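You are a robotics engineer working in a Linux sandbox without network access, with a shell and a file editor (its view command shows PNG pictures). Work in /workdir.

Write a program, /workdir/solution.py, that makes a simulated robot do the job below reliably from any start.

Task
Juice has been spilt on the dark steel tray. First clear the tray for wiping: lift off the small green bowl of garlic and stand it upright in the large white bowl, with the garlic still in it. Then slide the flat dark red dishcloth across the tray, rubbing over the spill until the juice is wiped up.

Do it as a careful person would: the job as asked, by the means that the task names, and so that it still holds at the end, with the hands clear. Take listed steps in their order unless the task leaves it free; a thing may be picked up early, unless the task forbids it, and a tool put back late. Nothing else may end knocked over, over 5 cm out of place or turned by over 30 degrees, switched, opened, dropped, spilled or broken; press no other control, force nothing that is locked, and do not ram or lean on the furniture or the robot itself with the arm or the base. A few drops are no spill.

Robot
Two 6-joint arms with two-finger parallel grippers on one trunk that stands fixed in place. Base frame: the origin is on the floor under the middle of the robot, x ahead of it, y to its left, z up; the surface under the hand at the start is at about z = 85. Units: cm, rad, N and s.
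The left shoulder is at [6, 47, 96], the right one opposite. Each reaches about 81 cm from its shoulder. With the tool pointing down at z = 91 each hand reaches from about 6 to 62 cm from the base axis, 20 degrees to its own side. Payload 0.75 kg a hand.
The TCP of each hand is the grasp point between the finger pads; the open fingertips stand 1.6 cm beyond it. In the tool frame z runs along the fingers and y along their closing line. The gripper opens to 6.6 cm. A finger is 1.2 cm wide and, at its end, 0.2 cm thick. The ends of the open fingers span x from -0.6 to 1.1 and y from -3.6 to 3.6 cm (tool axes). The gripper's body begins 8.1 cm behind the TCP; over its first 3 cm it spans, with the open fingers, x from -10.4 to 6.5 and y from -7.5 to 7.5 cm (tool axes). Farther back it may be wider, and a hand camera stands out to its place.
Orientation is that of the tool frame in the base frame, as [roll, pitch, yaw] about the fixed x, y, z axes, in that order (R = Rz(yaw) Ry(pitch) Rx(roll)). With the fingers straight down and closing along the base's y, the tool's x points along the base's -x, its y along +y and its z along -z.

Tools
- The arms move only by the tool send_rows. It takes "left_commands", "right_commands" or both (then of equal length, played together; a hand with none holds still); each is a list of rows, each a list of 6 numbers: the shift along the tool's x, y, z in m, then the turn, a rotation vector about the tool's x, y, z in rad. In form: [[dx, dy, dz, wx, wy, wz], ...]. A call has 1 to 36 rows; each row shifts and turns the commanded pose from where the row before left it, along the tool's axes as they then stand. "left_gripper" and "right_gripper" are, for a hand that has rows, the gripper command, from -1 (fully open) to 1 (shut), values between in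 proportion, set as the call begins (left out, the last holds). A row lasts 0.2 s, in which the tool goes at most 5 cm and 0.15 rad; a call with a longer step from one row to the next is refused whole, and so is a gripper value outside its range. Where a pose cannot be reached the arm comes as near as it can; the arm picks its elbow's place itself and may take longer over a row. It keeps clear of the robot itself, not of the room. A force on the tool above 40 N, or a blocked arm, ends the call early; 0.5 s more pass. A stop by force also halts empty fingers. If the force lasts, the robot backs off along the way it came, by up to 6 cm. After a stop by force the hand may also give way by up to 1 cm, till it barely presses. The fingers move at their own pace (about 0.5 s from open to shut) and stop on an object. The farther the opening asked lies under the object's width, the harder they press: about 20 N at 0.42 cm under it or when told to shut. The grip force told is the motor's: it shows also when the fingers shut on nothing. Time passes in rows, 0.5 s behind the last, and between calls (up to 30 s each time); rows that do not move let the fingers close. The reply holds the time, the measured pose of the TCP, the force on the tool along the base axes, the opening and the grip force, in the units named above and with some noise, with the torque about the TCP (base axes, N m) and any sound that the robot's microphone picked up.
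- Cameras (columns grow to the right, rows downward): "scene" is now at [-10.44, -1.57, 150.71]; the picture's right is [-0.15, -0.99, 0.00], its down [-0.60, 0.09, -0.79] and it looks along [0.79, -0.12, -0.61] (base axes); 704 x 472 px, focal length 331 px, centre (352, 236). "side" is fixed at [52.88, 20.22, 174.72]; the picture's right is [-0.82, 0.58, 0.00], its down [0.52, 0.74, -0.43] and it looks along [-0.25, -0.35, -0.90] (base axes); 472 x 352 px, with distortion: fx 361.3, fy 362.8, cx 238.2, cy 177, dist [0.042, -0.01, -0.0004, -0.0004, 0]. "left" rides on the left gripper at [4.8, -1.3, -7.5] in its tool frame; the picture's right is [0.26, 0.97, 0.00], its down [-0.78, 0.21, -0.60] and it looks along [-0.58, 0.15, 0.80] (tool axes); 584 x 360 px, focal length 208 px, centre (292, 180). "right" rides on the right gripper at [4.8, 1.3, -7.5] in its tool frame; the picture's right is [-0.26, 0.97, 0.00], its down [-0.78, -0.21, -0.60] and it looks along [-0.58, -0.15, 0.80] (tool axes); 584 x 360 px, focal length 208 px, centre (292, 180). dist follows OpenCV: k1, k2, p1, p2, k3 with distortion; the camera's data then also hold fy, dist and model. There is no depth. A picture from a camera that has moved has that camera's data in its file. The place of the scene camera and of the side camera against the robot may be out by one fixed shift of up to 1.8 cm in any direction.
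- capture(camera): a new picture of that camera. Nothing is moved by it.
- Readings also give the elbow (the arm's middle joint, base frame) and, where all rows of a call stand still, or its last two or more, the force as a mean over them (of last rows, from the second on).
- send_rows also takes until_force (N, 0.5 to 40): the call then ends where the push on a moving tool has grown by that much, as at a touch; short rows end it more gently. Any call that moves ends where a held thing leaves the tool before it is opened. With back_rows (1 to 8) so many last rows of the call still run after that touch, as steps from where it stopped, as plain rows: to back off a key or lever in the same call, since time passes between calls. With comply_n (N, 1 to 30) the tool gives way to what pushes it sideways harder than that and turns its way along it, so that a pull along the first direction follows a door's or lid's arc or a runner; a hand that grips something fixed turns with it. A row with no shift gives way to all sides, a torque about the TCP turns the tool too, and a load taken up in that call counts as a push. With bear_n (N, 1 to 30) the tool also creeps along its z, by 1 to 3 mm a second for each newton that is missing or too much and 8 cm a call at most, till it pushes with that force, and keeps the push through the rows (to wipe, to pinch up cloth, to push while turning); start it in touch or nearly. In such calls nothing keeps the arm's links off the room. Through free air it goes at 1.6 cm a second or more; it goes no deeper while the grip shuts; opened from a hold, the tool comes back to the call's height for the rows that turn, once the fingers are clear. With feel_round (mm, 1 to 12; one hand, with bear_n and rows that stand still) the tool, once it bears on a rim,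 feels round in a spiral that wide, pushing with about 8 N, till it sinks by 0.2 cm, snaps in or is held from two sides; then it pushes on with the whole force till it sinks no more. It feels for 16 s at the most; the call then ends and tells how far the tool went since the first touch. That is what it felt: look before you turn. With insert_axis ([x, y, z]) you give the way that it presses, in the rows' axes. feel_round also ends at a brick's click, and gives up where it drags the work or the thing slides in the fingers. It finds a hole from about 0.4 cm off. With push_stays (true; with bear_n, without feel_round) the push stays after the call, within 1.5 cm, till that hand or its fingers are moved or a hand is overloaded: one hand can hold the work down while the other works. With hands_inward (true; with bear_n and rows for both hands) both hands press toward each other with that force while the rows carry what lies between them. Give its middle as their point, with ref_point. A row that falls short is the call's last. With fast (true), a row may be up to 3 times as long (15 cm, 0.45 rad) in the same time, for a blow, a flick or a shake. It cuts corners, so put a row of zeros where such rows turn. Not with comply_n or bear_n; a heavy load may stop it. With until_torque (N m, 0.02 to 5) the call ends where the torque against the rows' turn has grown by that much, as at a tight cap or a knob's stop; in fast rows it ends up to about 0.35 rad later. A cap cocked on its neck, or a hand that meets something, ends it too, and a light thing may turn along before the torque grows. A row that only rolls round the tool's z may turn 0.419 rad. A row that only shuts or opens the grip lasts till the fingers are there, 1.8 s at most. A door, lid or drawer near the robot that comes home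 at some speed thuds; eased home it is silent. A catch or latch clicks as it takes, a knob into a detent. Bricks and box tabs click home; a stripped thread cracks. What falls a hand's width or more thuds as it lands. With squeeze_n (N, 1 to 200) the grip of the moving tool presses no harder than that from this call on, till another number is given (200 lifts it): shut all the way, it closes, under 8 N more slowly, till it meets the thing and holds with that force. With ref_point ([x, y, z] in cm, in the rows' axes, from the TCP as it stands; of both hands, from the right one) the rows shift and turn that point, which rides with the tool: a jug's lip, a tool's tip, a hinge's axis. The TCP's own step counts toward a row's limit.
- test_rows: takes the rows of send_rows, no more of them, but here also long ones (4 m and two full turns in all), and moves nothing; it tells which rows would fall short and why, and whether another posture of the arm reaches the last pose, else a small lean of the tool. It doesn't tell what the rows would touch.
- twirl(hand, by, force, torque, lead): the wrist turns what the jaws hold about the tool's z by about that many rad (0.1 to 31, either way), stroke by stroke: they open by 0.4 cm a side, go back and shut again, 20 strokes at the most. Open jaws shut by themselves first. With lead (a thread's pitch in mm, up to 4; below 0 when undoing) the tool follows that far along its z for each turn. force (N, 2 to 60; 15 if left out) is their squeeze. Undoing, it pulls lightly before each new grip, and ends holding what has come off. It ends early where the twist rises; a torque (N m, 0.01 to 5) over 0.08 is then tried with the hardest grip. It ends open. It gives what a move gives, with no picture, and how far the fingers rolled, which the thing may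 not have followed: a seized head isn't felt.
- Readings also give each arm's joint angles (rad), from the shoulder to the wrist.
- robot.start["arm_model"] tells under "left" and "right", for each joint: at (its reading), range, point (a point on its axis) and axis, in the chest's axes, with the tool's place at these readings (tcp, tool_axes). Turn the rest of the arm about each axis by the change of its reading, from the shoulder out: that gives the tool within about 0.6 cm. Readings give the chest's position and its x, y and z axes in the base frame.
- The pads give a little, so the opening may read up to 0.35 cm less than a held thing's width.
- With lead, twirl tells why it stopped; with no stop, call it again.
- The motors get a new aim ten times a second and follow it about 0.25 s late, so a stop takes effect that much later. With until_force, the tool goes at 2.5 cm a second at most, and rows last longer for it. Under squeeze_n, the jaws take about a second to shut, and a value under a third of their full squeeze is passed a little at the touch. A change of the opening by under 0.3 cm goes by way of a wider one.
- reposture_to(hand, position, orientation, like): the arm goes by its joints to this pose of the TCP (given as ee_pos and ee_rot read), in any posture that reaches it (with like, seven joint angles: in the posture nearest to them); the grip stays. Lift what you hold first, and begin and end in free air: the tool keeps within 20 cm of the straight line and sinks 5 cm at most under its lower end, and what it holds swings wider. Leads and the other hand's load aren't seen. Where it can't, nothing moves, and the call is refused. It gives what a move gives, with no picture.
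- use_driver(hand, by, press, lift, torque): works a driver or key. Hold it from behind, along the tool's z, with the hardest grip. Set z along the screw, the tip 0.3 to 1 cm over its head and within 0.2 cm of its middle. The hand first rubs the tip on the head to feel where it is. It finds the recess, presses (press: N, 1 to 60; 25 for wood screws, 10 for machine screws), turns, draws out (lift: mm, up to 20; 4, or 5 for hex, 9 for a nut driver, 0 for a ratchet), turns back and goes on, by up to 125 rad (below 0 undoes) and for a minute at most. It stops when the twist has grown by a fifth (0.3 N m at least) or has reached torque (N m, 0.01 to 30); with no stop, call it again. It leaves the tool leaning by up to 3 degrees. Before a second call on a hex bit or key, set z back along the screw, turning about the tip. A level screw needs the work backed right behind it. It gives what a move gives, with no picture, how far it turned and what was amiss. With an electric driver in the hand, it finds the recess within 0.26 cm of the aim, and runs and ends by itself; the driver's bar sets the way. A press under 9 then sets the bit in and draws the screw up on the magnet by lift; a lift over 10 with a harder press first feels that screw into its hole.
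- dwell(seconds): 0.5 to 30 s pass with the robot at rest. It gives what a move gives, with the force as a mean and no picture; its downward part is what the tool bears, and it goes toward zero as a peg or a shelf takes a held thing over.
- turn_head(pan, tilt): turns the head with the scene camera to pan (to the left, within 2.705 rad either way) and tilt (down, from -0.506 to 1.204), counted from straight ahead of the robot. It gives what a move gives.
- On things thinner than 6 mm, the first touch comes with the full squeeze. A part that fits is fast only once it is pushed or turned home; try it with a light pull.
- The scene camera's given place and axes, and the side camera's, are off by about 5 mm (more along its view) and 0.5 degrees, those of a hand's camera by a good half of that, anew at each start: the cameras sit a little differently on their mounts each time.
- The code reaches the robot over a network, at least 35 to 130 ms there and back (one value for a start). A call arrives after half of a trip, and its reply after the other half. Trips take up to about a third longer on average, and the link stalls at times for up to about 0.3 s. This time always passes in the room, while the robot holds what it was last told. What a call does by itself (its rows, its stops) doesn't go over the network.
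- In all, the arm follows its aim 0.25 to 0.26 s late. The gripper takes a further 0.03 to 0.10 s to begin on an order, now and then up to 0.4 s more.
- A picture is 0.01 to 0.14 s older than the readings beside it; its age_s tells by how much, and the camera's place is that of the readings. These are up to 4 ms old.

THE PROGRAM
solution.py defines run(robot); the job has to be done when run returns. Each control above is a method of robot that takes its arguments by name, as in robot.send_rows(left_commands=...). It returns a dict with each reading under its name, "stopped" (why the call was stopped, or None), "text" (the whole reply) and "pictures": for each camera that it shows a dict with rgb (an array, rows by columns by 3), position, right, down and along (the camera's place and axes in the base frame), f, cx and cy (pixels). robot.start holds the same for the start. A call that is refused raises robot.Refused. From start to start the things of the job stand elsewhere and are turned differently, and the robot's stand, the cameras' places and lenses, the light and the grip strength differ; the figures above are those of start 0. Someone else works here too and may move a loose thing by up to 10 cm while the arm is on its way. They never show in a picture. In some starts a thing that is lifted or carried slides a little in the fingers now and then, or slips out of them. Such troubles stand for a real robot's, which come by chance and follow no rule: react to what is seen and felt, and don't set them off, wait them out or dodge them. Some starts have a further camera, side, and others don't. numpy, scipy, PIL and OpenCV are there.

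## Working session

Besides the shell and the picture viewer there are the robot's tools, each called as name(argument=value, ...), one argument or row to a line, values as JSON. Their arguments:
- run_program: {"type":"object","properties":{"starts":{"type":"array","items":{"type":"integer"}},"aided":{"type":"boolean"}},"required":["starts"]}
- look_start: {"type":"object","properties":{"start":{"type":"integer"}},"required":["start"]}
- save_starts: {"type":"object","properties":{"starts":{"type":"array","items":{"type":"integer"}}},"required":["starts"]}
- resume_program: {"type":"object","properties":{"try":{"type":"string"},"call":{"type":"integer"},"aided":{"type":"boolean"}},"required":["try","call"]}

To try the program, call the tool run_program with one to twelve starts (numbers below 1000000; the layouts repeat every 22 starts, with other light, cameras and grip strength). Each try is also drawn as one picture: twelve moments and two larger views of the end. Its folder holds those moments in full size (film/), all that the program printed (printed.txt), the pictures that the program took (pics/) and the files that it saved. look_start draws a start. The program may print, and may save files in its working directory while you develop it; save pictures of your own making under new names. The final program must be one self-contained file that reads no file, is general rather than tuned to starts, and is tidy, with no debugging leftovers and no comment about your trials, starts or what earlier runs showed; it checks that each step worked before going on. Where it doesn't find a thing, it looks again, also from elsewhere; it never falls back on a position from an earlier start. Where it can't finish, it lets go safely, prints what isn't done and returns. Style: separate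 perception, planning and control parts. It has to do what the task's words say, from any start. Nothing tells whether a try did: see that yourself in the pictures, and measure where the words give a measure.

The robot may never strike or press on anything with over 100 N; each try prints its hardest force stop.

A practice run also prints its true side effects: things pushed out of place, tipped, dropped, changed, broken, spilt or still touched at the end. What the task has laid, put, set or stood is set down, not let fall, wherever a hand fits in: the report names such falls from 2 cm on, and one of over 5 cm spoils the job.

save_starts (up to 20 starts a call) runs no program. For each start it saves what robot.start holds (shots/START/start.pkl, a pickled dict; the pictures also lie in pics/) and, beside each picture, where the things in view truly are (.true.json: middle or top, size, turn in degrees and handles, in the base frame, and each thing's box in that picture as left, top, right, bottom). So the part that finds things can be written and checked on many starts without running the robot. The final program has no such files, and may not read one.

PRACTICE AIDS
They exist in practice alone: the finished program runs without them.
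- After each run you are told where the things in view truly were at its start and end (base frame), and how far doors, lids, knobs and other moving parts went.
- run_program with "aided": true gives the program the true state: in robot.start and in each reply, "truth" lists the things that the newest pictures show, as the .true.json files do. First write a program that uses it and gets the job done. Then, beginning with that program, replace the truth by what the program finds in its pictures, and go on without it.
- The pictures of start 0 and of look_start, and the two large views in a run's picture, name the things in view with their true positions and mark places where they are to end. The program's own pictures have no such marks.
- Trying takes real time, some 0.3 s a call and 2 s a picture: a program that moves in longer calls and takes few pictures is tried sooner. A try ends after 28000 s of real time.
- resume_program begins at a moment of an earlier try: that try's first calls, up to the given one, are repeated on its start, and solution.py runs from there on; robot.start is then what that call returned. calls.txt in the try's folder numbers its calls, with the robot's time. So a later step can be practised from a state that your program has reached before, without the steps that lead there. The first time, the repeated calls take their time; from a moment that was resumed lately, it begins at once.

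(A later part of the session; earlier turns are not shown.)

View /workdir/viz/a.png

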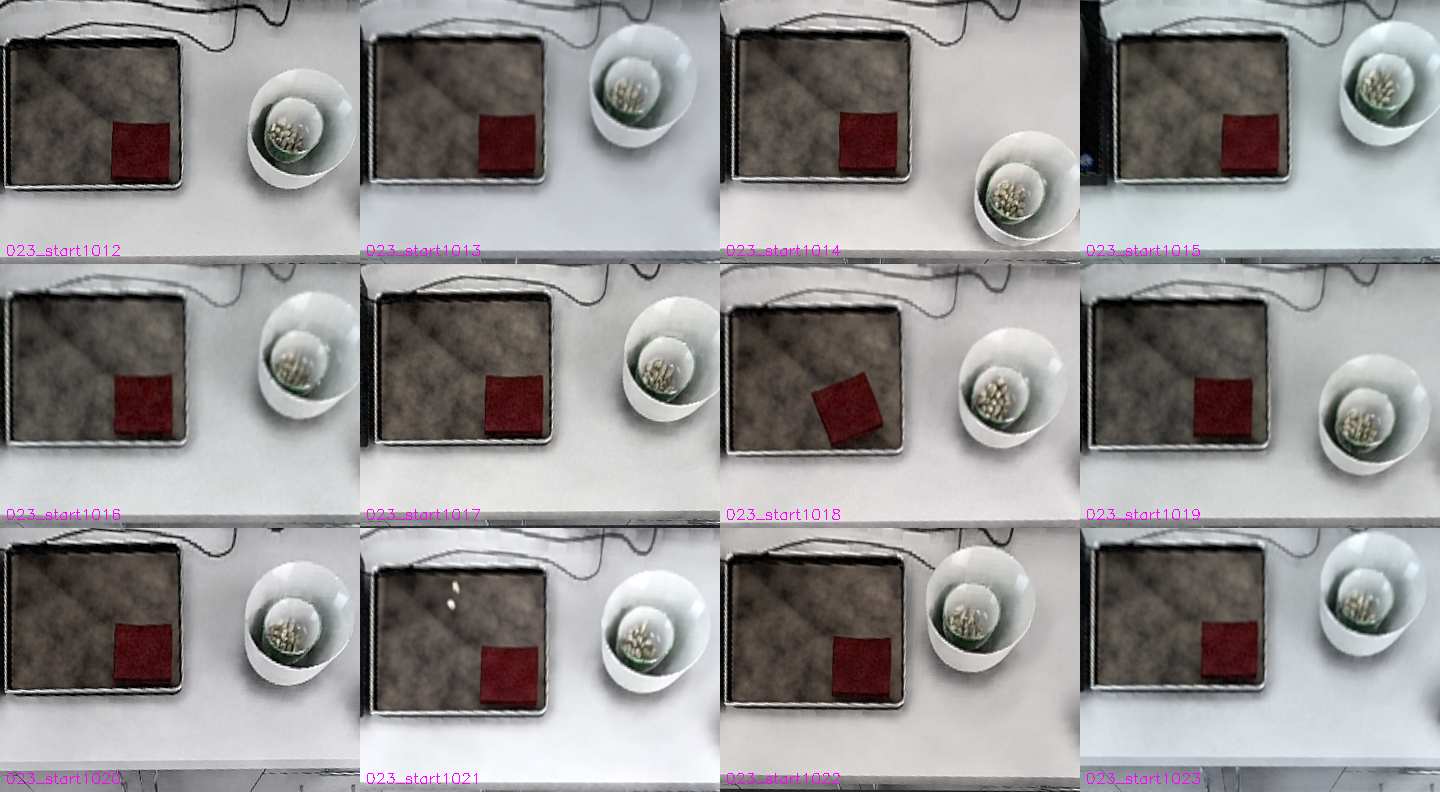

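```bash
cd /workdir && cat solution.py | sed -n 1,560p
```

```text
"""Clear the garlic bowl off the tray into the white bowl, then wipe up the juice.

Lengths are in cm and angles in rad, in the robot's base frame unless noted.
"""
from dataclasses import dataclass

import cv2
import numpy as np
from scipy.optimize import least_squares
from scipy.spatial.transform import Rotation

UP = np.array([0.0, 0.0, 1.0])

# Measures of the counter and of the things on it.
COUNTER_Z = 85.0
WORK_AREA = (14.0, 80.0, -62.0, 48.0)       # x from, x to, y from, y to
BOWL_AREA = (16.0, 70.0, -62.0, 20.0)       # where the right arm could set a bowl down
TRAY_HALF = np.array([16.25, 19.25])
TRAY_FLOOR_Z = COUNTER_Z + 0.4
TRAY_RIM_Z = COUNTER_Z + 1.6
CLOTH_SIDE = 12.5
CLOTH_TOP_Z = TRAY_FLOOR_Z + 0.9
GREEN_RADIUS = 5.45                         # inner edge of the rim
GREEN_HEIGHT = 5.3
GREEN_RIM_Z = TRAY_FLOOR_Z + GREEN_HEIGHT
WHITE_RADIUS = 10.3
WHITE_PROFILE = ((8.6, WHITE_RADIUS), (6.5, 9.95), (4.5, 9.2), (3.5, 8.6), (2.5, 7.8), (1.0, 5.9))
WHITE_RIM_Z = COUNTER_Z + 8.6
WHITE_FLOOR_Z = COUNTER_Z + 0.7
JUICE_CELL = 0.25
LEANING = 0.17                              # a smaller tilt of the green bowl counts as upright
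TIPPED = 0.9


def unit(vector):
    return vector / np.linalg.norm(vector)


def at_height(point, z):
    return np.array([point[0], point[1], z], float)


def angle_between(a, b):
    return float(np.arccos(np.clip(unit(a) @ unit(b), -1.0, 1.0)))


def gap_2d(a, b):
    return float(np.linalg.norm(np.asarray(a)[:2] - np.asarray(b)[:2]))


def turn_3d(rotation_vector):
    return Rotation.from_rotvec(rotation_vector).as_matrix()


def turn_2d(angle):
    return np.array([[np.cos(angle), -np.sin(angle)], [np.sin(angle), np.cos(angle)]])


# --------------------------------------------------------------------------
# Perception
# --------------------------------------------------------------------------

@dataclass
class Rim:
    """A bowl's rim: a circle in space."""
    centre: np.ndarray
    normal: np.ndarray
    support: float = 0.0        # share of the circle that the picture confirms

    def spokes(self, count):
        """Unit vectors all round, in the rim's plane."""
        first = unit(np.cross(self.normal, np.eye(3)[np.argmin(np.abs(self.normal))]))
        angles = np.linspace(0.0, 2 * np.pi, count, endpoint=False)[:, None]
        return np.cos(angles) * first + np.sin(angles) * np.cross(self.normal, first)

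    @property
    def tilt(self):
        return angle_between(self.normal, UP)

    @property
    def foot(self):
        """The middle of the green bowl's underside."""
        return self.centre - GREEN_HEIGHT * self.normal


@dataclass
class Rectangle:
    centre: np.ndarray
    half: np.ndarray
    yaw: float

    def to_local(self, points):
        return (np.asarray(points)[..., :2] - self.centre) @ turn_2d(self.yaw)

    def to_base(self, points):
        return np.asarray(points) @ turn_2d(self.yaw).T + self.centre

    def contains(self, points, margin=0.0):
        return np.all(np.abs(self.to_local(points)) <= self.half - margin, axis=-1)

    def grid(self):
        steps = [np.linspace(-half, half, 31) for half in self.half]
        return self.to_base(np.stack(np.meshgrid(*steps), axis=-1).reshape(-1, 2))


class View:
    """A picture with its camera, scaled so that the counter is neutral and near 1."""

    def __init__(self, picture, shift=(0.0, 0.0, 0.0)):
        self.origin = np.asarray(picture["position"], float) + shift
        self.axes = np.column_stack([picture[key] for key in ("right", "down", "along")])
        self.focal = float(picture["f"])
        self.middle = np.array([picture["cx"], picture["cy"]], float) - 0.5
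        rgb = np.asarray(picture["rgb"], np.float32)
        low, high = rgb.min(axis=2), rgb.max(axis=2)
        pale = (low >= np.percentile(low, 85)) & (low > 0.6 * high)
        white = np.median(rgb[pale], axis=0) if pale.sum() > 100 else np.full(3, 200.0)
        self.rgb = (rgb / np.maximum(white, 60.0)).astype(np.float32)

    def turn_about(self, pivot, rotation):
        self.origin = pivot + rotation @ (self.origin - pivot)
        self.axes = rotation @ self.axes

    def project(self, points):
        local = (points - self.origin) @ self.axes
        return self.middle + self.focal * local[..., :2] / np.maximum(local[..., 2:], 1e-2)

    def colours(self, points):
        """The colour seen toward each of a grid of points; black outside the picture."""
        pixels = np.clip(self.project(points), -9.0, 9999.0).astype(np.float32)
        return cv2.remap(self.rgb, pixels[..., 0], pixels[..., 1], cv2.INTER_LINEAR)

    def from_above(self, z, area, step):
        """The picture laid on a level plane: each cell's place and colour."""
        xs, ys = np.arange(area[0], area[1], step), np.arange(area[2], area[3], step)
        places = np.stack(np.meshgrid(xs, ys, [z], indexing="ij"), axis=-1)[:, :, 0]
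        return places, self.colours(places)


def area_around(point, reach):
    return point[0] - reach, point[0] + reach, point[1] - reach, point[1] + reach


def greenness(rgb):
    red, green, blue = np.moveaxis(rgb, -1, 0)
    return (green - np.maximum(red, blue)) / (green + 0.15)


def blobs(mask, least):
    """The connected parts of a mask with at least so many cells, largest first."""
    count, labels, stats, _ = cv2.connectedComponentsWithStats(mask.astype(np.uint8))
    order = sorted(range(1, count), key=lambda i: -stats[i, cv2.CC_STAT_AREA])
    return [labels == i for i in order if stats[i, cv2.CC_STAT_AREA] >= least]


def green_edge_rays(view, rim, spokes=120):
    """Sight lines to where the bowl's white inside first turns green, going outward."""
    radii = np.arange(1.0, 1.9 * GREEN_RADIUS, 0.04)
    points = rim.centre + rim.spokes(spokes)[:, None] * radii[:, None]
    colours = view.colours(points)
    green, light = greenness(colours), colours[..., 1]
    rays = []
    for spoke in range(spokes):
        hits = np.flatnonzero(green[spoke] > 0.07)
        if len(hits) == 0 or hits[0] < 15 or light[spoke, hits[0] - 15:hits[0]].max() < 0.25:
            continue
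        first = hits[0]
        half = 0.5 * green[spoke, first:first + 10].max()
        edge = first - 5 + np.argmax(green[spoke, first - 5:first + 10] >= half)
        rays.append(unit(points[spoke, edge] - view.origin))
    return np.array(rays).reshape(-1, 3), spokes


def fit_green_rim(view, guess, height_doubt, tilt_doubt):
    """Fit the green bowl's rim near a guess, held to its height and tilt by their doubts."""
    across, along = guess.spokes(4)[:2]

    def rim_of(x):
        return Rim(guess.centre + x[0] * across + x[1] * along + x[2] * guess.normal,
                   unit(guess.normal + x[3] * across + x[4] * along))

    def misses(x, rays):
        rim = rim_of(x)
        depth = (rim.centre - view.origin) @ rim.normal / (rays @ rim.normal)
        return np.linalg.norm(view.origin + depth[:, None] * rays - rim.centre, axis=1) - GREEN_RADIUS

    def cost(x, rays, scale):
        miss = misses(x, rays) / scale
        robust = np.sign(miss) * np.sqrt(np.log1p(miss ** 2))
        return np.concatenate([robust, [x[2] / height_doubt], x[3:] / tilt_doubt])

    x = np.zeros(5)
    for scale in (1.5, 0.6, 0.3, 0.25):
        rays, spokes = green_edge_rays(view, rim_of(x))
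        if len(rays) < 0.2 * spokes:
            return None
        x = least_squares(cost, x, args=(rays, scale), max_nfev=40).x
    rim = rim_of(x)
    rim.support = np.sum(np.abs(misses(x, rays)) < 0.35) / spokes
    return rim if rim.support >= 0.2 else None


def fit_resting_rim(view, guess, height_doubt, tilt_doubt):
    """Fit the rim of a bowl that may lean on something; the tilt's doubt is for one that does not."""
    rim = fit_green_rim(view, guess, height_doubt, 0.3)
    if rim is None or rim.tilt > LEANING:
        return rim
    return fit_green_rim(view, Rim(rim.centre, UP), height_doubt, tilt_doubt)


def find_green_bowl(view, white):
    """Seek a green rim round a white inside at each green patch, and within the white bowl."""
    step = 0.25
    places, colours = view.from_above(GREEN_RIM_Z, WORK_AREA, step)
    guesses = [at_height(white.centre, GREEN_RIM_Z)]
    for blob in blobs(greenness(colours) > 0.1, 3.0 / step ** 2)[:6]:
        patch = places[blob].mean(axis=0)
        guesses += [patch + offset * unit(at_height(patch - view.origin, 0.0)) for offset in (5.5, 2.5)]
    found = []
    for guess in guesses:
        rim = fit_resting_rim(view, Rim(guess, UP), 0.01, 0.001)
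        if rim is not None and rim.tilt < TIPPED:
            inside = view.colours(rim.centre + 0.7 * GREEN_RADIUS * rim.spokes(24)[None])
            if np.median(inside.min(axis=-1)) > 0.2:
                found.append(rim)
    return max(found, key=lambda rim: rim.support - 0.1 * rim.tilt, default=None)


def shows_garlic(view, rim):
    """Whether a close view finds cream-coloured cloves over much of the bowl's white floor."""
    points = rim.foot + 1.2 * rim.normal + rim.spokes(36)[:, None] * np.linspace(0.5, 3.0, 8)[:, None]
    red, _, blue = np.moveaxis(view.colours(points), -1, 0)
    return np.mean((red > 0.15) & (red > 1.12 * blue)) > 0.2


def find_white_bowl(view, area=BOWL_AREA, least=0.25):
    """Search the area for pale edges that follow the white bowl's rim and outline."""
    step, border = 0.2, 18.0
    wide = np.add(area, (-border, border, -border, border))
    places, colours = view.from_above(WHITE_RIM_Z, wide, step)
    pale = ((colours.min(axis=2) > 0.27) & (greenness(colours) < 0.06)).astype(np.float32)
    grey = blur(colours.mean(axis=2), 0.8)
    slope = (cv2.Sobel(grey, cv2.CV_32F, 0, 1) + 1j * cv2.Sobel(grey, cv2.CV_32F, 1, 0)) / 8
    slope -= blur(slope, 2.0)                   # soft shadows are no edges
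    edges = cv2.erode(pale, np.ones((5, 5))) * slope ** 2 / (np.abs(slope) ** 2 + 0.005 ** 2)
    edges = blur(edges, 1.2) - 0.5 * blur(edges, 6.0)
    paleness = cv2.blur(pale, (60, 60))

    # Places in the plane are complex numbers here, and edge directions doubled angles.
    outward = np.exp(2j * np.pi * np.arange(60) / 60)
    camera = complex(*view.origin[:2])

    def look_up(image, points):
        rows = np.clip(np.rint((points.real - wide[0]) / step).astype(int), 0, image.shape[0] - 1)
        columns = np.clip(np.rint((points.imag - wide[2]) / step).astype(int), 0, image.shape[1] - 1)
        return image[rows, columns]

    def best_in(box, spacing):
        centres = (np.arange(box[0], box[1], spacing)[:, None]
                   + 1j * np.arange(box[2], box[3], spacing)).reshape(-1, 1)
        centres = centres[look_up(paleness, centres[:, 0]) > 0.25]
        if len(centres) == 0:
            return 0.0, (0.0, 0.0, 0.0)
        rim = outline = None
        for height, radius in WHITE_PROFILE:
            scale = (view.origin[2] - WHITE_RIM_Z) / (view.origin[2] - COUNTER_Z - height)
            ring = camera + scale * (centres + radius * outward - camera)
            if rim is None:
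                rim = outline = ring
            outline = np.where(((ring - outline) / outward).real > 0, ring, outline)
        agreement = (look_up(edges, rim) + look_up(edges, outline)) / outward ** 2
        scores = agreement.real.mean(axis=1) / 2
        centre = centres[np.argmax(scores), 0]
        return float(scores.max()), (centre.real, centre.imag, WHITE_RIM_Z)

    _, coarse = best_in(area, 0.5)
    score, centre = best_in(area_around(coarse, 0.8), 0.1)
    return Rim(np.array(centre), UP, score) if score >= least else None


def blur(image, sigma):
    if np.iscomplexobj(image):
        return blur(image.real, sigma) + 1j * blur(image.imag, sigma)
    return cv2.GaussianBlur(np.ascontiguousarray(image, np.float32), (0, 0), sigma)


def correlate(image, kernel):
    return cv2.filter2D(image.astype(np.float32), -1, kernel.astype(np.float32),
                        borderType=cv2.BORDER_CONSTANT)


def find_tray(view):
    """Match a dark rectangle of the tray's size that has a bright edge and pale counter round it."""
    step = 0.3
    places, colours = view.from_above(TRAY_RIM_Z, WORK_AREA, step)
    light = np.clip(colours.min(axis=2) / 0.7, 0.0, 1.0)
    lines = cv2.morphologyEx(light, cv2.MORPH_TOPHAT, np.ones((7, 7)))
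    span = np.arange(-95, 96) * step
    offsets = np.stack(np.meshgrid(span, span, indexing="ij"), axis=-1)

    def match(yaw):
        depth = np.min(TRAY_HALF - np.abs(offsets @ turn_2d(yaw)), axis=-1)
        inner, outer = (depth > 0.8) & (depth < 3.0), (depth < 0.5) & (depth > -1.8)
        edge = np.abs(depth - 0.2) < 0.35
        score = correlate(light, outer / outer.sum() - inner / inner.sum())
        score += correlate(lines, edge / edge.sum())
        peak = np.unravel_index(np.argmax(score), score.shape)
        return score[peak], yaw, peak

    coarse = max(match(yaw) for yaw in np.radians(np.arange(-90, 90, 3)))
    score, yaw, peak = max(match(coarse[1] + turn) for turn in np.radians(np.arange(-2, 3)))
    return Rectangle(places[peak][:2], TRAY_HALF, yaw) if score > 0.3 else None


def cloth_mask(colours):
    red, green, blue = np.moveaxis(colours, -1, 0)
    return (red > 0.07) & (red > 2.2 * np.maximum(green, blue) + 0.01)


def find_cloth(view, area=WORK_AREA):
    """The rectangle round the largest dark red patch, if that is a good part of the cloth."""
    step = 0.2
    places, colours = view.from_above(CLOTH_TOP_Z, area, step)
    mask = cloth_mask(blur(colours, 1.0)).astype(np.uint8)
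    patches = blobs(cv2.morphologyEx(mask, cv2.MORPH_OPEN, np.ones((5, 5))), 0.4 * (CLOTH_SIDE / step) ** 2)
    if not patches:
        return None
    centre, size, degrees = cv2.minAreaRect(places[patches[0]][:, :2].astype(np.float32))
    if degrees > 45:
        size, degrees = size[::-1], degrees - 90
    return Rectangle(np.array(centre), np.array(size) / 2, np.radians(degrees))


def shows_cloth_at(view, point):
    _, colours = view.from_above(CLOTH_TOP_Z, area_around(point, 2.5), 0.25)
    return cloth_mask(blur(colours, 1.0)).mean() > 0.25


def find_juice(view, tray):
    """Places (x, y), one per cell of JUICE_CELL, where the tray's floor shows juice; None if it is dry."""
    places, colours = view.from_above(TRAY_FLOOR_Z, area_around(tray.centre, 26.0), JUICE_CELL)
    colours = blur(colours, 1.0)
    red, green, blue = np.moveaxis(colours, -1, 0)
    near_cloth = cv2.dilate(cloth_mask(colours).astype(np.uint8), np.ones((7, 7))) > 0
    orange = (red - 1.45 * blue > 0.07) & (green > 1.1 * blue)
    patches = blobs(orange & ~near_cloth & tray.contains(places, 1.0), 4)
    return np.concatenate([places[patch][:, :2] for patch in patches]) if patches else None


# --------------------------------------------------------------------------
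# Planning
# --------------------------------------------------------------------------

WALL_SLOPE = np.radians(19.0)       # the green bowl's wall, from the vertical
BITE = 1.1                          # how far past the rim the TCP goes
FINGERTIP = 1.6                     # how far the fingertips stand beyond the TCP
LEAST_ELBOW_BEND = 0.7              # a straighter arm reads its own friction as a large force
MOST_LEAN = np.radians(54.0)
HEADINGS = np.radians(np.arange(-60, 81, 20))       # round the rim, well within the wrist's roll
EASY_STRAIN = 0.4                   # a more strained pinch is better left to the other arm
IMPOSSIBLE_STRAIN = 3.0
NEAR_WHITE = WHITE_RADIUS + GREEN_RADIUS + 3.0      # nearer middles leave no room for the fingers
RUB_MARGINS = np.array([2.5, 1.0])  # round the juice: outward, and sideways, where the fingertips add to it
LANE_WIDTH = 1.3
CLEAR_Z = COUNTER_Z + 21.0
PARK_Z = COUNTER_Z + 28.0


@dataclass
class Pose:
    position: np.ndarray
    axes: np.ndarray

    @property
    def lean(self):
        return angle_between(self.axes[:, 2], -UP)

    def shifted(self, shift):
        return Pose(self.position + shift, self.axes)

    def turned(self, rotation_vector):
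        return Pose(self.position, turn_3d(rotation_vector) @ self.axes)

    def backed(self, distance):
        return self.shifted(-distance * self.axes[:, 2])

    def to_tool(self, rim):
        return Rim((rim.centre - self.position) @ self.axes, rim.normal @ self.axes, rim.support)

    def to_base(self, rim):
        return Rim(self.position + self.axes @ rim.centre, self.axes @ rim.normal, rim.support)


class Reach:
    """What one arm's links allow. The tool leans away from the shoulder to reach farther."""

    def __init__(self, start, side):
        model = start["arm_model"][side]
        shoulder, elbow, wrist = (np.array(model["point"][joint]) for joint in (1, 3, 5))
        self.shoulder = shoulder + start["chest position"]
        self.hand = np.linalg.norm(np.array(model["tcp"]) - wrist)
        stretched = np.linalg.norm(elbow - shoulder) + np.linalg.norm(wrist - elbow)
        self.span = stretched * np.cos(LEAST_ELBOW_BEND / 2)

    def outward(self, point):
        return unit(at_height(point[:2] - self.shoulder[:2], 0.0))

    def distance(self, point):
        return gap_2d(point, self.shoulder)

    def farthest(self, z, lean):
        rise = z + self.hand * np.cos(lean) - self.shoulder[2]
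        return np.sqrt(self.span ** 2 - rise ** 2) + self.hand * np.sin(lean)

    def overreach(self, pose):
        return np.linalg.norm(pose.backed(self.hand).position - self.shoulder) - self.span

    def leaned(self, pose):
        """The pose, leaning outward by as much more as it takes to be reached."""
        step = turn_3d(0.01 * np.cross(self.outward(pose.position), UP))
        while self.overreach(pose) > 0.0 and pose.lean < MOST_LEAN:
            pose = Pose(pose.position, step @ pose.axes)
        return pose

    def lean_for(self, point, least):
        """The smallest lean from the given one on that reaches the point; MOST_LEAN if none does."""
        for lean in np.arange(least, MOST_LEAN, 0.01):
            if self.farthest(point[2], lean) >= self.distance(point):
                return lean
        return MOST_LEAN


def leaning_axes(outward, lean, closing):
    """Tool axes that lean outward, with the fingers closing 'along' that way or 'across' it."""
    z = np.sin(lean) * outward - np.cos(lean) * UP
    y = np.cos(lean) * outward + np.sin(lean) * UP if closing == "along" else np.cross(UP, outward)
    return np.column_stack([np.cross(y, z), y, z])


def way_to_park(reach, pose):
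    """Up clear of the counter, then in near the shoulder, out of the head camera's view of the work."""
    place = at_height(reach.shoulder + (15.0, -7.0 * np.sign(reach.shoulder[1]), 0.0), PARK_Z)
    park = Pose(place, leaning_axes(reach.outward(place), 0.0, "along"))
    rise = CLEAR_Z - pose.position[2]
    if rise <= 0.0:
        return [park]
    drawn_in = np.clip(reach.distance(pose.position) - reach.farthest(CLEAR_Z, 0.1), 0.0, 0.7 * rise)
    return [pose.shifted(rise * UP - drawn_in * reach.outward(pose.position)), park]


def hand_outline(opening):
    """Points on the outside of the fingers, of their rail and of the cameras, in the tool frame."""
    points = [(x, y, -7.2) for x in (-3.0, 3.0) for y in np.linspace(-7.5, 7.5, 9)]
    points += [(x, y, -7.6) for x in np.linspace(-10.4, 6.5, 10) for y in (-2.0, 2.0)]
    for z in np.linspace(-6.5, FINGERTIP, 10):
        width, thickness = (np.interp(z, (-4.5, FINGERTIP), ends) for ends in ((2.8, 0.7), (2.6, 0.2)))
        points += [(x * width, y * (opening / 2 + thickness), z) for x in (-1, 0, 1) for y in (-1, 1)]
    return np.array(points)


def clearance(points, white, inside):
    """How far points keep from the floor and from their side of the white bowl's wall."""
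    heights, radii = np.array(WHITE_PROFILE[::-1]).T
    beyond = (np.linalg.norm(points[:, :2] - white.centre[:2], axis=1)
              - np.interp(points[:, 2] - COUNTER_Z, heights, radii))
    from_wall = np.maximum(-beyond - 0.4 if inside else beyond, points[:, 2] - WHITE_RIM_Z)
    return min(from_wall.min(), points[:, 2].min() - TRAY_FLOOR_Z)


def opening_for_wall(play, misfit):
    """The opening that leaves so much play round a wall that stands askew between the fingers."""
    return 0.4 + play + 3.0 * abs(misfit)


@dataclass
class Pinch:
    """A way to take the green bowl by its rim, with one finger inside and one outside."""
    reach: Reach
    heading: float          # round the rim, from the side nearest the shoulder
    raised: float           # the fingers follow the wall (0) or point straight down (1)
    play: float

    def on_wall(self, rim):
        """The pose in which the fingers would lie flat on the wall."""
        way = turn_3d(self.heading * UP) @ self.reach.outward(rim.centre)
        inward = unit(way - (way @ rim.normal) * rim.normal)
        z = np.sin(WALL_SLOPE) * inward - np.cos(WALL_SLOPE) * rim.normal
        y = np.cos(WALL_SLOPE) * inward + np.sin(WALL_SLOPE) * rim.normal
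        return Pose(rim.centre - (GREEN_RADIUS + 0.15) * inward + BITE * z,
                    np.column_stack([np.cross(y, z), y, z]))

    def pose(self, rim):
        wall = self.on_wall(rim)
        rising = self.raised * wall.lean * unit(np.cross(wall.axes[:, 2], -UP) + 1e-9)
        z = self.reach.leaned(wall.turned(rising)).axes[:, 2]
        x = unit(np.cross(wall.axes[:, 1], z))
        return Pose(wall.position, np.column_stack([x, np.cross(z, x), z]))

    def skew(self, rim):
        """The fingers' swing along the wall, and their misfit across it, which shutting takes out."""
        return np.arcsin(self.pose(rim).axes[:, 2] @ self.on_wall(rim).axes[:, :2])

    def opening(self, rim):
        return opening_for_wall(self.play, self.skew(rim)[1])

    def held_rim(self, rim):
        """Where the rim lies in the tool frame once the fingers are shut."""
        wall = self.on_wall(rim)
        return wall.turned(self.skew(rim)[0] * wall.axes[:, 1]).to_tool(rim)

    def strain(self, rim, white):
        """How awkward the pinch is: by the tilt it causes, by lack of room, by dipping into the garlic."""
        pose, (swing, misfit) = self.pose(rim), np.abs(self.skew(rim))
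        points = hand_outline(opening_for_wall(self.play, misfit)) @ pose.axes.T
        room = min(clearance(points + pose.backed(back).position, white, is_inside(rim, white))
                   for back in (0.0, 2.0, 4.0))
        tilting = max(0.0, pose.to_base(self.held_rim(rim)).tilt - rim.tilt)
        dip = max(0.0, rim.centre[2] - BITE - pose.position[2])
        impossible = pose.lean >= MOST_LEAN or misfit > 0.62 or swing > 0.42 or room < -1.0
        return (0.5 * (misfit + tilting) + 0.6 * swing + 0.3 * max(0.0, 1.5 - room) + 0.1 * dip
                + 0.1 * abs(self.heading) + 0.03 * self.raised + 0.08 * (2.6 - self.play)
                + IMPOSSIBLE_STRAIN * impossible)


def best_pinch(reach, rim, white):
    """The least strained pinch for one arm, and its strain."""
    pinches = [Pinch(reach, heading, raised, play) for heading in HEADINGS
               for raised in (0.0, 0.5, 1.0) for play in (2.6, 1.5)]
    strains = [pinch.strain(rim, white) for pinch in pinches]
    return pinches[np.argmin(strains)], min(strains)


def is_well_held(held, as_pinched):
    """Whether the fingertips still reach well down the wall, and the bowl has not swung round."""
    rim_at_fingers = held.centre @ held.normal / held.normal[2]
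    return FINGERTIP - rim_at_fingers > 1.4 and angle_between(held.normal, as_pinched.normal) < 0.4


def freeing_pose(reach, pose, rim, white):
    """Up off the floor and away from the white bowl's wall; drawn in if the arm is at full stretch."""
    gap = gap_2d(rim.centre, white.centre)
    aside = -min(gap, 2.0) if is_inside(rim, white) else np.clip(NEAR_WHITE - 1.0 - gap, 0.0, 2.5)
    freed = pose.shifted(5.0 * UP + aside * at_height(rim.centre - white.centre, 0.0) / max(gap, 0.1))
    return freed.shifted(-np.clip(reach.overreach(freed), 0.0, 1.5) * reach.outward(freed.position))


def holding_pose(reach, held, place, foot_z):
    """The pose that holds the bowl over a place with its foot at foot_z, as level as it can be."""
    outward = reach.outward(place)
    level_lean = np.clip(np.arctan2(held.normal[1], -held.normal[2]) - 0.04, 0.0, WALL_SLOPE + 0.05)
    sideways = turn_3d(np.clip(np.arcsin(held.normal[0]), -0.3, 0.3) * outward)
    for lean in np.arange(level_lean, MOST_LEAN, 0.01):
        axes = sideways @ leaning_axes(outward, lean, "along")
        pose = Pose(at_height(place, foot_z) - axes @ held.foot, axes)
        if reach.distance(pose.position) <= reach.farthest(pose.position[2], lean):
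            break
    return pose


def turning_way(reach, held, start, end, steps=6):
```

```bash
cd /workdir && cat solution.py | sed -n 560,1089p
```

```text
def turning_way(reach, held, start, end, steps=6):
    """Poses in which the hand turns about the bowl while the bowl goes straight, briskly at first."""
    turn = Rotation.from_matrix(end.axes @ start.axes.T).as_rotvec()
    first, last = start.to_base(held).foot, end.to_base(held).foot
    way = []
    for share in np.arange(1, steps) / steps:
        axes = start.turned(share * turn).axes
        way.append(reach.leaned(Pose(first + np.sqrt(share) * (last - first) - axes @ held.foot, axes)))
    return [*way, end]


def level_carry_place(reach, place, foot_z):
    """The place, drawn toward the shoulder as far as is needed to hold the bowl level there."""
    limit = reach.farthest(foot_z + GREEN_HEIGHT, WALL_SLOPE) + GREEN_RADIUS - 1.0
    return at_height(place, foot_z) - max(0.0, reach.distance(place) - limit) * reach.outward(place)


def place_beside(reach, white, bowl, foot_z):
    """Where the bowl, coming from its place, must have risen above the white bowl's rim."""
    gap = min(gap_2d(bowl, white.centre), NEAR_WHITE)
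    return level_carry_place(reach, white.centre + gap * unit(at_height(bowl - white.centre, 0.0)), foot_z)


def place_inside(reach, white):
    """A little beyond the white bowl's middle, which leaves the outer finger room at its rim."""
    return white.centre + 0.9 * reach.outward(white.centre)


def is_inside(green, white):
    return gap_2d(green.centre, white.centre) < WHITE_RADIUS - 3.0


def relay_place(reaches, tray, cloth, juice):
    """The free place on the tray that the farther of the two arms reaches best."""
    places = Rectangle(tray.centre, tray.half - GREEN_RADIUS - 1.0, tray.yaw).grid()
    free = [place for place in places if not cloth.contains(place, -GREEN_RADIUS)
            and (juice is None or np.linalg.norm(juice - place, axis=1).min() > GREEN_RADIUS + 1.0)]
    return min(free, key=lambda place: max(reach.distance(place) for reach in reaches), default=None)


def cloth_room(tray, cloth):
    """Where the cloth's middle may go without the cloth riding up the tray's edge."""
    turn = np.abs(turn_2d(cloth.yaw - tray.yaw))
    return Rectangle(tray.centre, tray.half - turn @ np.full(2, CLOTH_SIDE / 2) - 2.0, tray.yaw)


def rubbing_strokes(reach, room, wet):
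    """Places for the cloth's middle: lanes to and fro within the outline of what is wet, then crosswise."""
    outward = reach.outward(wet.mean(axis=0))
    axes = turn_2d(np.arctan2(outward[1], outward[0]))
    fringe = RUB_MARGINS * Rim(np.zeros(3), UP).spokes(24)[:, :2]
    spots = ((wet @ axes)[:, None] + fringe).reshape(-1, 2)
    strokes = []
    for across in (0, 1):
        low, high = spots[:, across].min(), spots[:, across].max()
        lanes = np.linspace(low, high, int(np.ceil((high - low) / LANE_WIDTH)) + 1)
        for index, lane in enumerate(lanes[::-1] if across else lanes):
            along = spots[np.abs(spots[:, across] - lane) <= LANE_WIDTH / 2, 1 - across]
            ends = sorted((along.min(), along.max()), reverse=index % 2 == 1) if len(along) else []
            strokes += [(end, lane) if across else (lane, end) for end in ends]
    return room.to_base(np.clip(room.to_local(np.array(strokes) @ axes.T), -room.half, room.half))


def cloth_rest(room, home, wet):
    """The place nearest the cloth's own where it leaves all that was wet in plain view."""
    places = room.grid()
    gaps = np.abs(room.to_local(places)[:, None] - room.to_local(wet)).max(axis=2).min(axis=1)
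    covered = np.maximum(0.0, CLOTH_SIDE / 2 + 3.0 - gaps)
    return places[np.argmin(np.linalg.norm(places - home, axis=1) + 10.0 * covered)]


def squaring_turn(cloth, home):
    """The least turn that lays the square cloth's edges as they lay at first."""
    return (home.yaw - cloth.yaw + np.pi / 4) % (np.pi / 2) - np.pi / 4


def pressing_pose(reach, middle, lean):
    """Both fingertips level on the cloth, to either side of its middle."""
    axes = leaning_axes(reach.outward(middle), lean, "across")
    return Pose(at_height(middle, CLOTH_TOP_Z) - FINGERTIP * axes[:, 2], axes)


def rows_through(poses, pace, turn_pace=0.11):
    """Rows for send_rows that lead in straight lines from the first pose through the others."""
    rows = []
    for first, second in zip(poses, poses[1:]):
        shift = second.position - first.position
        turn = Rotation.from_matrix(first.axes.T @ second.axes).as_rotvec()
        count = int(np.ceil(max(np.linalg.norm(shift) / pace, np.linalg.norm(turn) / turn_pace, 1.0)))
        for index in range(count):
            axes = first.axes @ turn_3d(turn * index / count)
            rows.append([float(value) for value in (*(shift @ axes / count / 100), *(turn / count))])
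    return rows


# --------------------------------------------------------------------------
# Control
# --------------------------------------------------------------------------

FULL_OPENING = 6.6
ROWS_PER_CALL = 36
STILL = [0.0] * 6
RISING_LAG = 2.5                    # how far a loaded arm stays below its aim when it rises
SQUEEZES_N = (3.0, 5.5, 7.5, 11.0, 16.0, 60.0)
TOUCH_N = 6.0
PRESS_N = 4.0
BOWL_ATTEMPTS = 10
WIPE_ATTEMPTS = 8
LEAST_ROUNDS = 2                    # the second round takes up drops too small for the head camera


class Setback(Exception):
    """A step did not work out."""


class Arm:
    """One arm. It remembers its commanded pose (aim), which the soft joints only come near."""

    def __init__(self, robot, side):
        self.robot, self.side = robot, side
        self.reach = Reach(robot.start, side)
        self.reading = robot.start
        self.aim = self.pose
        self.twist = None           # how the hand is truly turned against its reading, in tool axes

    @property
    def pose(self):
        angles = self.reading[self.side + "_ee_rot"]
        return Pose(np.array(self.reading[self.side + "_ee_pos"], float),
                    Rotation.from_euler("xyz", angles).as_matrix())

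    @property
    def holds(self):
        return self.reading[self.side + "_width"] > 0.12 and self.reading[self.side + "_grip_force"] > 5.0

    def send(self, rows, opening=None, **options):
        """Play the rows; returns why they ended early, or None."""
        if opening is not None:
            options[self.side + "_gripper"] = 1.0 - 2.0 * min(opening / FULL_OPENING, 1.0)
        for first in range(0, len(rows), ROWS_PER_CALL):
            options[self.side + "_commands"] = rows[first:first + ROWS_PER_CALL]
            try:
                self.reading = self.robot.send_rows(**options)
            except self.robot.Refused as refusal:
                self.aim = self.pose
                raise Setback(f"a move was refused: {refusal}") from refusal
            if self.reading["stopped"] or "out of reach" in self.reading["text"]:
                self.aim = self.pose
                return self.reading["stopped"] or "out of reach"
        return None

    def move(self, *poses, pace=2.5, **options):
        rows = rows_through([self.aim, *poses], pace)
        self.aim = poses[-1]
        stopped = self.send(rows, **options)
        if stopped:
            raise Setback(f"the {self.side} arm's move ended early ({stopped})")

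    def steer(self, *poses, **options):
        """Go on through the poses, allowing for how far the arm now lags its aim."""
        lag = self.aim.position - self.pose.position
        self.move(*(pose.shifted(lag) for pose in poses), **options)

    def feel_down(self, depth):
        """Sink slowly by so much, or until something is touched."""
        start, self.aim = self.aim, self.aim.shifted(-depth * UP)
        self.send(rows_through([start, self.aim], 0.3), until_force=TOUCH_N)

    def set_fingers(self, opening):
        self.send([STILL] * 2, opening=opening)

    def shut_gently(self):
        """Raise the squeeze by steps, so that what is gripped turns into line without a jerk."""
        for force in SQUEEZES_N:
            self.send([STILL], opening=0.0, squeeze_n=force)

    def look(self):
        view = View(self.robot.capture(camera=self.side)["pictures"][self.side])
        if self.twist is not None:
            view.turn_about(self.pose.position, self.pose.axes @ self.twist @ self.pose.axes.T)
        return view

    def learn_vertical(self, seen_up):
        """Correct the hand camera by the way in which it saw an upright thing lean."""
        self.twist = turn_3d(np.cross(seen_up, UP) @ self.pose.axes)

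    def park(self):
        """Draw the fingers out of whatever they are at, then take the hand out of the way."""
        depth = COUNTER_Z + 14.0 - self.pose.position[2]
        if depth > 0.0:
            self.move(self.aim.shifted((depth + 1.0) * unit(UP - self.aim.axes[:, 2])), pace=1.2)
        way = way_to_park(self.reach, self.aim)
        if np.linalg.norm(self.pose.position - way[-1].position) > 4.0:
            self.move(*way, pace=3.5)


class Head:
    """The head camera, with the shift that makes it agree with the hand camera."""

    GAZES = ((-0.1, 0.85), (-0.4, 0.8), (0.25, 0.8), (-0.1, 0.6))      # pan, tilt

    def __init__(self, robot):
        self.robot = robot
        self.shift = np.zeros(3)
        self.gaze = None
        self.view = None            # the newest one

    def look(self, gaze=GAZES[0]):
        if gaze != self.gaze:
            self.robot.turn_head(pan=gaze[0], tilt=gaze[1])
            self.gaze = gaze
        self.view = View(self.robot.capture(camera="scene")["pictures"]["scene"], self.shift)
        return self.view

    def search(self, name, finder):
        """Find a thing in the newest view, or else in new ones with the head turned elsewhere."""
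        found = finder(self.view)
        for gaze in self.GAZES:
            if found is None:
                found = finder(self.look(gaze))
        if found is None:
            raise Setback(f"{name} is not to be seen")
        return found

    def align(self, true, guess):
        """Look, and shift the camera to see the green bowl where a hand camera does; returns the shift."""
        guess = Rim(at_height(guess.centre, true.centre[2]), true.normal)
        seen = fit_green_rim(self.look(), guess, 0.01, 0.03)
        if seen is None or gap_2d(seen.centre, true.centre) > 5.0:
            return np.zeros(3)
        shift = at_height(true.centre - seen.centre, 0.0)
        self.shift = self.shift + shift
        self.view.origin = self.view.origin + shift
        return shift

    def survey_tray(self):
        tray = self.search("the tray", find_tray)
        cloth = self.search("the dishcloth", find_cloth)
        return tray, cloth, find_juice(self.view, tray)


class Carrier:
    """Handles the green bowl with one arm, by a pinch on its rim."""

    def __init__(self, arm, head):
        self.arm, self.head, self.reach = arm, head, arm.reach
        self.as_pinched = None      # the rim in the tool frame when the fingers shut
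        self.held = None            # the same as last seen; None while the fingers are open

    @property
    def carried(self):
        return self.arm.pose.to_base(self.held)

    def holding(self, place, foot_z):
        return holding_pose(self.reach, self.held, place, foot_z)

    def sight(self, rim, leeway):
        """The resting bowl's rim as the hand camera sees it, and the view of it."""
        view = self.arm.look()
        seen = fit_resting_rim(view, rim, 1.5, 0.1)
        if seen is None or gap_2d(seen.centre, rim.centre) > leeway:
            raise Setback("the green bowl is no longer where it was")
        if self.arm.twist is None and rim.tilt < 0.01 and seen.tilt < 0.2:
            self.arm.learn_vertical(seen.normal)
            return self.sight(rim, leeway)
        if seen.tilt < 0.12:
            seen.normal = UP
        return seen, view

    def hover(self, pinch, rim):
        """Hold the hand over the bowl and look at it from there."""
        way = [self.reach.leaned(pinch.pose(rim).backed(back)) for back in (19.0, 11.0)]
        self.arm.move(*way, opening=pinch.opening(rim), pace=3.0)
        return self.sight(rim, 5.0)

    def grip(self, rim, white):
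        """Close in on the best side of the rim by sight, and shut the fingers on it."""
        pinch, strain = best_pinch(self.reach, rim, white)
        if strain >= IMPOSSIBLE_STRAIN:
            raise Setback("no side of the green bowl can be gripped")
        if angle_between(pinch.pose(rim).axes[:, 1], self.arm.aim.axes[:, 1]) > 0.25:
            rim, _ = self.hover(pinch, rim)
        for back in (4.0, 0.0):
            self.arm.steer(pinch.pose(rim).backed(back), opening=pinch.opening(rim), pace=1.2)
            rim, _ = self.sight(rim, 1.5)
        miss = (pinch.pose(rim).position - self.arm.pose.position) @ self.arm.pose.axes
        if np.abs(miss).max() > 2.0:
            raise Setback("the fingers are kept from the rim")
        if np.abs(miss).max() > 0.6:
            self.arm.steer(pinch.pose(rim), pace=0.6)
        self.arm.set_fingers(opening_for_wall(1.2, pinch.skew(rim)[1]))
        self.held = self.as_pinched = pinch.held_rim(rim)
        self.arm.shut_gently()
        if not self.arm.holds:
            raise Setback("the fingers shut beside the rim")

    def check_hold(self, firm=False):
        """See how the bowl now sits in the fingers."""
        seen = fit_green_rim(self.arm.look(), self.carried, 1.5, 0.25)
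        if seen is None or not self.arm.holds:
            raise Setback("the green bowl has left the fingers")
        self.held = self.arm.pose.to_tool(seen)
        if firm and not is_well_held(self.held, self.as_pinched):
            raise Setback("the green bowl has slid in the fingers")

    def lift(self, white):
        """Lift the bowl free and hold it level from the shoulder's side; returns the way back."""
        self.arm.move(freeing_pose(self.reach, self.arm.aim, self.carried, white), pace=1.0)
        self.check_hold(firm=True)
        freed = self.arm.aim
        cramped = gap_2d(self.carried.centre, white.centre) < NEAR_WHITE
        foot_z = WHITE_RIM_Z + 1.5 if cramped else max(TRAY_RIM_Z + 1.5, self.carried.foot[2])
        level = self.holding(level_carry_place(self.reach, self.carried.foot, foot_z), foot_z)
        way = turning_way(self.reach, self.held, self.arm.pose, level)
        self.arm.steer(*way, pace=1.5)
        self.check_hold(firm=not cramped)
        return [*way[::-1], freed] if cramped else [self.arm.aim]

    def sight_white_bowl(self, white):
        """Where the white bowl stands now, measured from the held one in the same picture."""
        shift = self.head.align(self.carried, self.carried)
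        white = (find_white_bowl(self.head.view, area_around(white.centre + shift, 4.0), 0.2)
                 or self.head.search("the white bowl", find_white_bowl))
        return white

    def carry_over(self, white):
        """Bring the bowl over the white one; returns the place to lower it to."""
        foot_z = WHITE_RIM_Z + 1.5 + RISING_LAG
        white = self.sight_white_bowl(white)
        way = [self.holding(place_beside(self.reach, white, self.carried.foot, foot_z), foot_z)]
        for _ in range(4):
            self.arm.move(*way, self.holding(place_inside(self.reach, white), foot_z - 0.5))
            self.check_hold()
            white = self.sight_white_bowl(white)
            place, way = place_inside(self.reach, white), []
            if gap_2d(self.carried.foot, place) < 2.8:
                return place
        raise Setback("the green bowl does not come over the white one")

    def stand_in(self, white):
        """Lift the bowl into the white one; if that fails on the way, take it back."""
        way_back = self.lift(white)
        try:
            place = self.carry_over(white)
        except Setback:
            if self.arm.holds:
                rise = max(0.0, self.arm.aim.position[2] - way_back[0].position[2])
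                self.arm.move(way_back[0].shifted(rise * UP), *way_back)
            raise
        self.arm.move(self.holding(place, WHITE_FLOOR_Z + 4.5), pace=1.8)
        self.check_hold()
        self.stand_at(place, WHITE_FLOOR_Z)

    def stand_on_tray(self, place, white):
        self.lift(white)
        self.arm.steer(self.holding(place, self.carried.foot[2]), pace=1.5)
        self.check_hold()
        self.arm.move(self.holding(place, TRAY_FLOOR_Z + 1.8), pace=0.9)
        self.stand_at(place, TRAY_FLOOR_Z)

    def stand_at(self, place, floor_z):
        self.arm.steer(self.holding(place, floor_z + 1.8), pace=0.6)
        self.check_hold()
        self.let_go(floor_z)

    def let_go(self, floor_z=TRAY_FLOOR_Z):
        """Lower the bowl until it stands, if it is still held, and only then open the fingers."""
        if self.held is None:
            return
        for _ in range(4):
            height = self.carried.foot[2] - floor_z
            if self.arm.holds and height > 1.0:
                self.arm.feel_down(height + 1.4)
        self.arm.set_fingers(opening_for_wall(1.1, min(self.carried.tilt, 0.6)))
        self.held = None


class Wiper:
    """Slides the cloth about the tray under the open fingertips of one hand."""

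    def __init__(self, arm, head):
        self.arm, self.head = arm, head
        self.pressing = False

    def hover(self, middle, lean, height, leeway):
        """Hold the hand over the cloth; returns its middle as the hand camera sees it."""
        press = pressing_pose(self.arm.reach, middle, lean)
        self.arm.move(press.backed(height + 3.0), press.backed(height), opening=5.0, pace=3.5)
        seen = find_cloth(self.arm.look(), area_around(middle, 22.0))
        if seen is None or gap_2d(seen.centre, middle) > leeway:
            raise Setback("the dishcloth is no longer where it was")
        return seen.centre

    def press(self, cloth, lean):
        """Come down by sight on the cloth's middle."""
        middle = self.hover(cloth.centre, lean, 11.0, 6.0)
        again = find_cloth(self.head.look())
        if again is not None and gap_2d(again.centre, cloth.centre) > 2.0:
            raise Setback("the dishcloth has been moved")
        middle = self.hover(middle, lean, 5.0, 2.0)
        self.arm.steer(pressing_pose(self.arm.reach, middle, lean).backed(1.5), pace=1.0)
        self.pressing = True
        self.arm.send([STILL] * 10, bear_n=PRESS_N)

    def check_cloth(self):
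        pose = self.arm.pose
        if not shows_cloth_at(self.arm.look(), pose.position + 2.0 * pose.axes[:, 0]):
            raise Setback("the dishcloth is not under the fingertips")

    def slide(self, cloth, places, last_turn):
        """Lead the cloth through the places, turning it on the last stretch; see that it comes along."""
        farthest = max([cloth.centre, *places], key=self.arm.reach.distance)
        self.press(cloth, self.arm.reach.lean_for(at_height(farthest, CLOTH_TOP_Z + 8.0), np.radians(15.0)))
        self.check_cloth()
        poses = [self.arm.aim.shifted(at_height(place - cloth.centre, 0.0)) for place in places]
        poses[-1] = poses[-1].turned(last_turn * UP)
        for leg in (poses[:1], poses[1:]):
            self.arm.move(*leg, pace=1.5, bear_n=PRESS_N)
            self.check_cloth()

    def lift_off(self):
        """Take the fingertips off the cloth; pressing has left the aim deeper than it was sent."""
        if self.pressing:
            self.pressing = False
            self.arm.move(self.arm.aim.backed(9.0), pace=1.5)
            self.arm.aim = Pose(self.arm.pose.position + 0.8 * UP, self.arm.aim.axes)


class Job:
    """The two steps. Each looks from parked hands, and acts unless it finds its work done."""

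    def __init__(self, robot):
        self.head = Head(robot)
        self.left, self.right = (Carrier(Arm(robot, side), self.head) for side in ("left", "right"))
        self.wiper = Wiper(self.left.arm, self.head)
        self.has_garlic = True
        self.rounds = 0
        self.cloth_home = None
        self.wet = None             # all places where juice has been seen

    def clear_hands(self):
        """Set down and let go whatever is held, and park both hands."""
        self.wiper.lift_off()
        for carrier in (self.left, self.right):
            carrier.let_go()
            carrier.arm.park()

    def withdraw(self):
        try:
            self.clear_hands()
        except Setback as setback:
            print(f"The hands are not parked: {setback}.")

    def repeat(self, step, attempts):
        trouble = "the attempts ran out"
        for _ in range(attempts):
            try:
                self.clear_hands()
                self.head.look()
                if step():
                    return
            except Setback as setback:
                trouble = setback
                print(f"Looking afresh: {setback}.")
        raise Setback(trouble)

    def bowl_step(self):
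        white = self.head.search("the white bowl", find_white_bowl)
        green = self.head.search("the green bowl", lambda view: find_green_bowl(view, white))
        carrier, pinch, place = self.choose_carrier(green, white)
        seen, close_view = carrier.hover(pinch, green)
        self.has_garlic = shows_garlic(close_view, seen)
        if is_inside(green, white) and min(seen.tilt, green.tilt) < LEANING:
            return True
        shift = self.head.align(seen, green)
        white.centre = white.centre + shift
        carrier.grip(seen, white)
        if place is None:
            carrier.stand_in(white)
        else:
            carrier.stand_on_tray(place + shift[:2], white)
        return False

    def choose_carrier(self, green, white):
        """The right arm, or else the left one with a place on the tray to hand the bowl on at."""
        if is_inside(green, white):
            return self.right, Pinch(self.right.reach, heading=0.0, raised=0.0, play=1.5), None
        right_pinch, right_strain = best_pinch(self.right.reach, green, white)
        left_pinch, left_strain = best_pinch(self.left.reach, green, white)
        if right_strain > EASY_STRAIN and left_strain < right_strain - 0.15:
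            place = relay_place((self.left.reach, self.right.reach), *self.head.survey_tray())
            if place is not None:
                _, strain = best_pinch(self.right.reach, Rim(at_height(place, GREEN_RIM_Z), UP), white)
                if strain < right_strain - 0.12:
                    return self.left, left_pinch, place
        return self.right, right_pinch, None

    def wipe_step(self):
        tray, cloth, juice = self.head.survey_tray()
        if self.wet is None:
            self.wet = self.head.search("the juice", lambda view: find_juice(view, tray))
            self.cloth_home = cloth
        elif juice is not None:
            self.wet = np.concatenate([self.wet, juice])
        elif self.rounds >= LEAST_ROUNDS:
            return True
        room = cloth_room(tray, cloth)
        strokes = rubbing_strokes(self.wiper.arm.reach, room, self.wet)
        rest = cloth_rest(room, self.cloth_home.centre, self.wet)
        self.wiper.slide(cloth, [*strokes, rest], squaring_turn(cloth, self.cloth_home))
        self.rounds += 1
        return False


def run(robot):
    job = Job(robot)
    undone = ["the green bowl does not stand in the white one", "the juice is not wiped up"]
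    try:
        for step, attempts in ((job.bowl_step, BOWL_ATTEMPTS), (job.wipe_step, WIPE_ATTEMPTS)):
            job.repeat(step, attempts)
            undone.pop(0)
    except Setback as setback:
        print(f"Giving up: {setback}.")
        job.withdraw()
    if not job.has_garlic:
        undone.append("the garlic is not to be seen in the green bowl")
    if undone:
        print(f"Not done: {'; '.join(undone)}.")
    else:
        print("The green bowl stands in the white one and the tray is wiped.")
```

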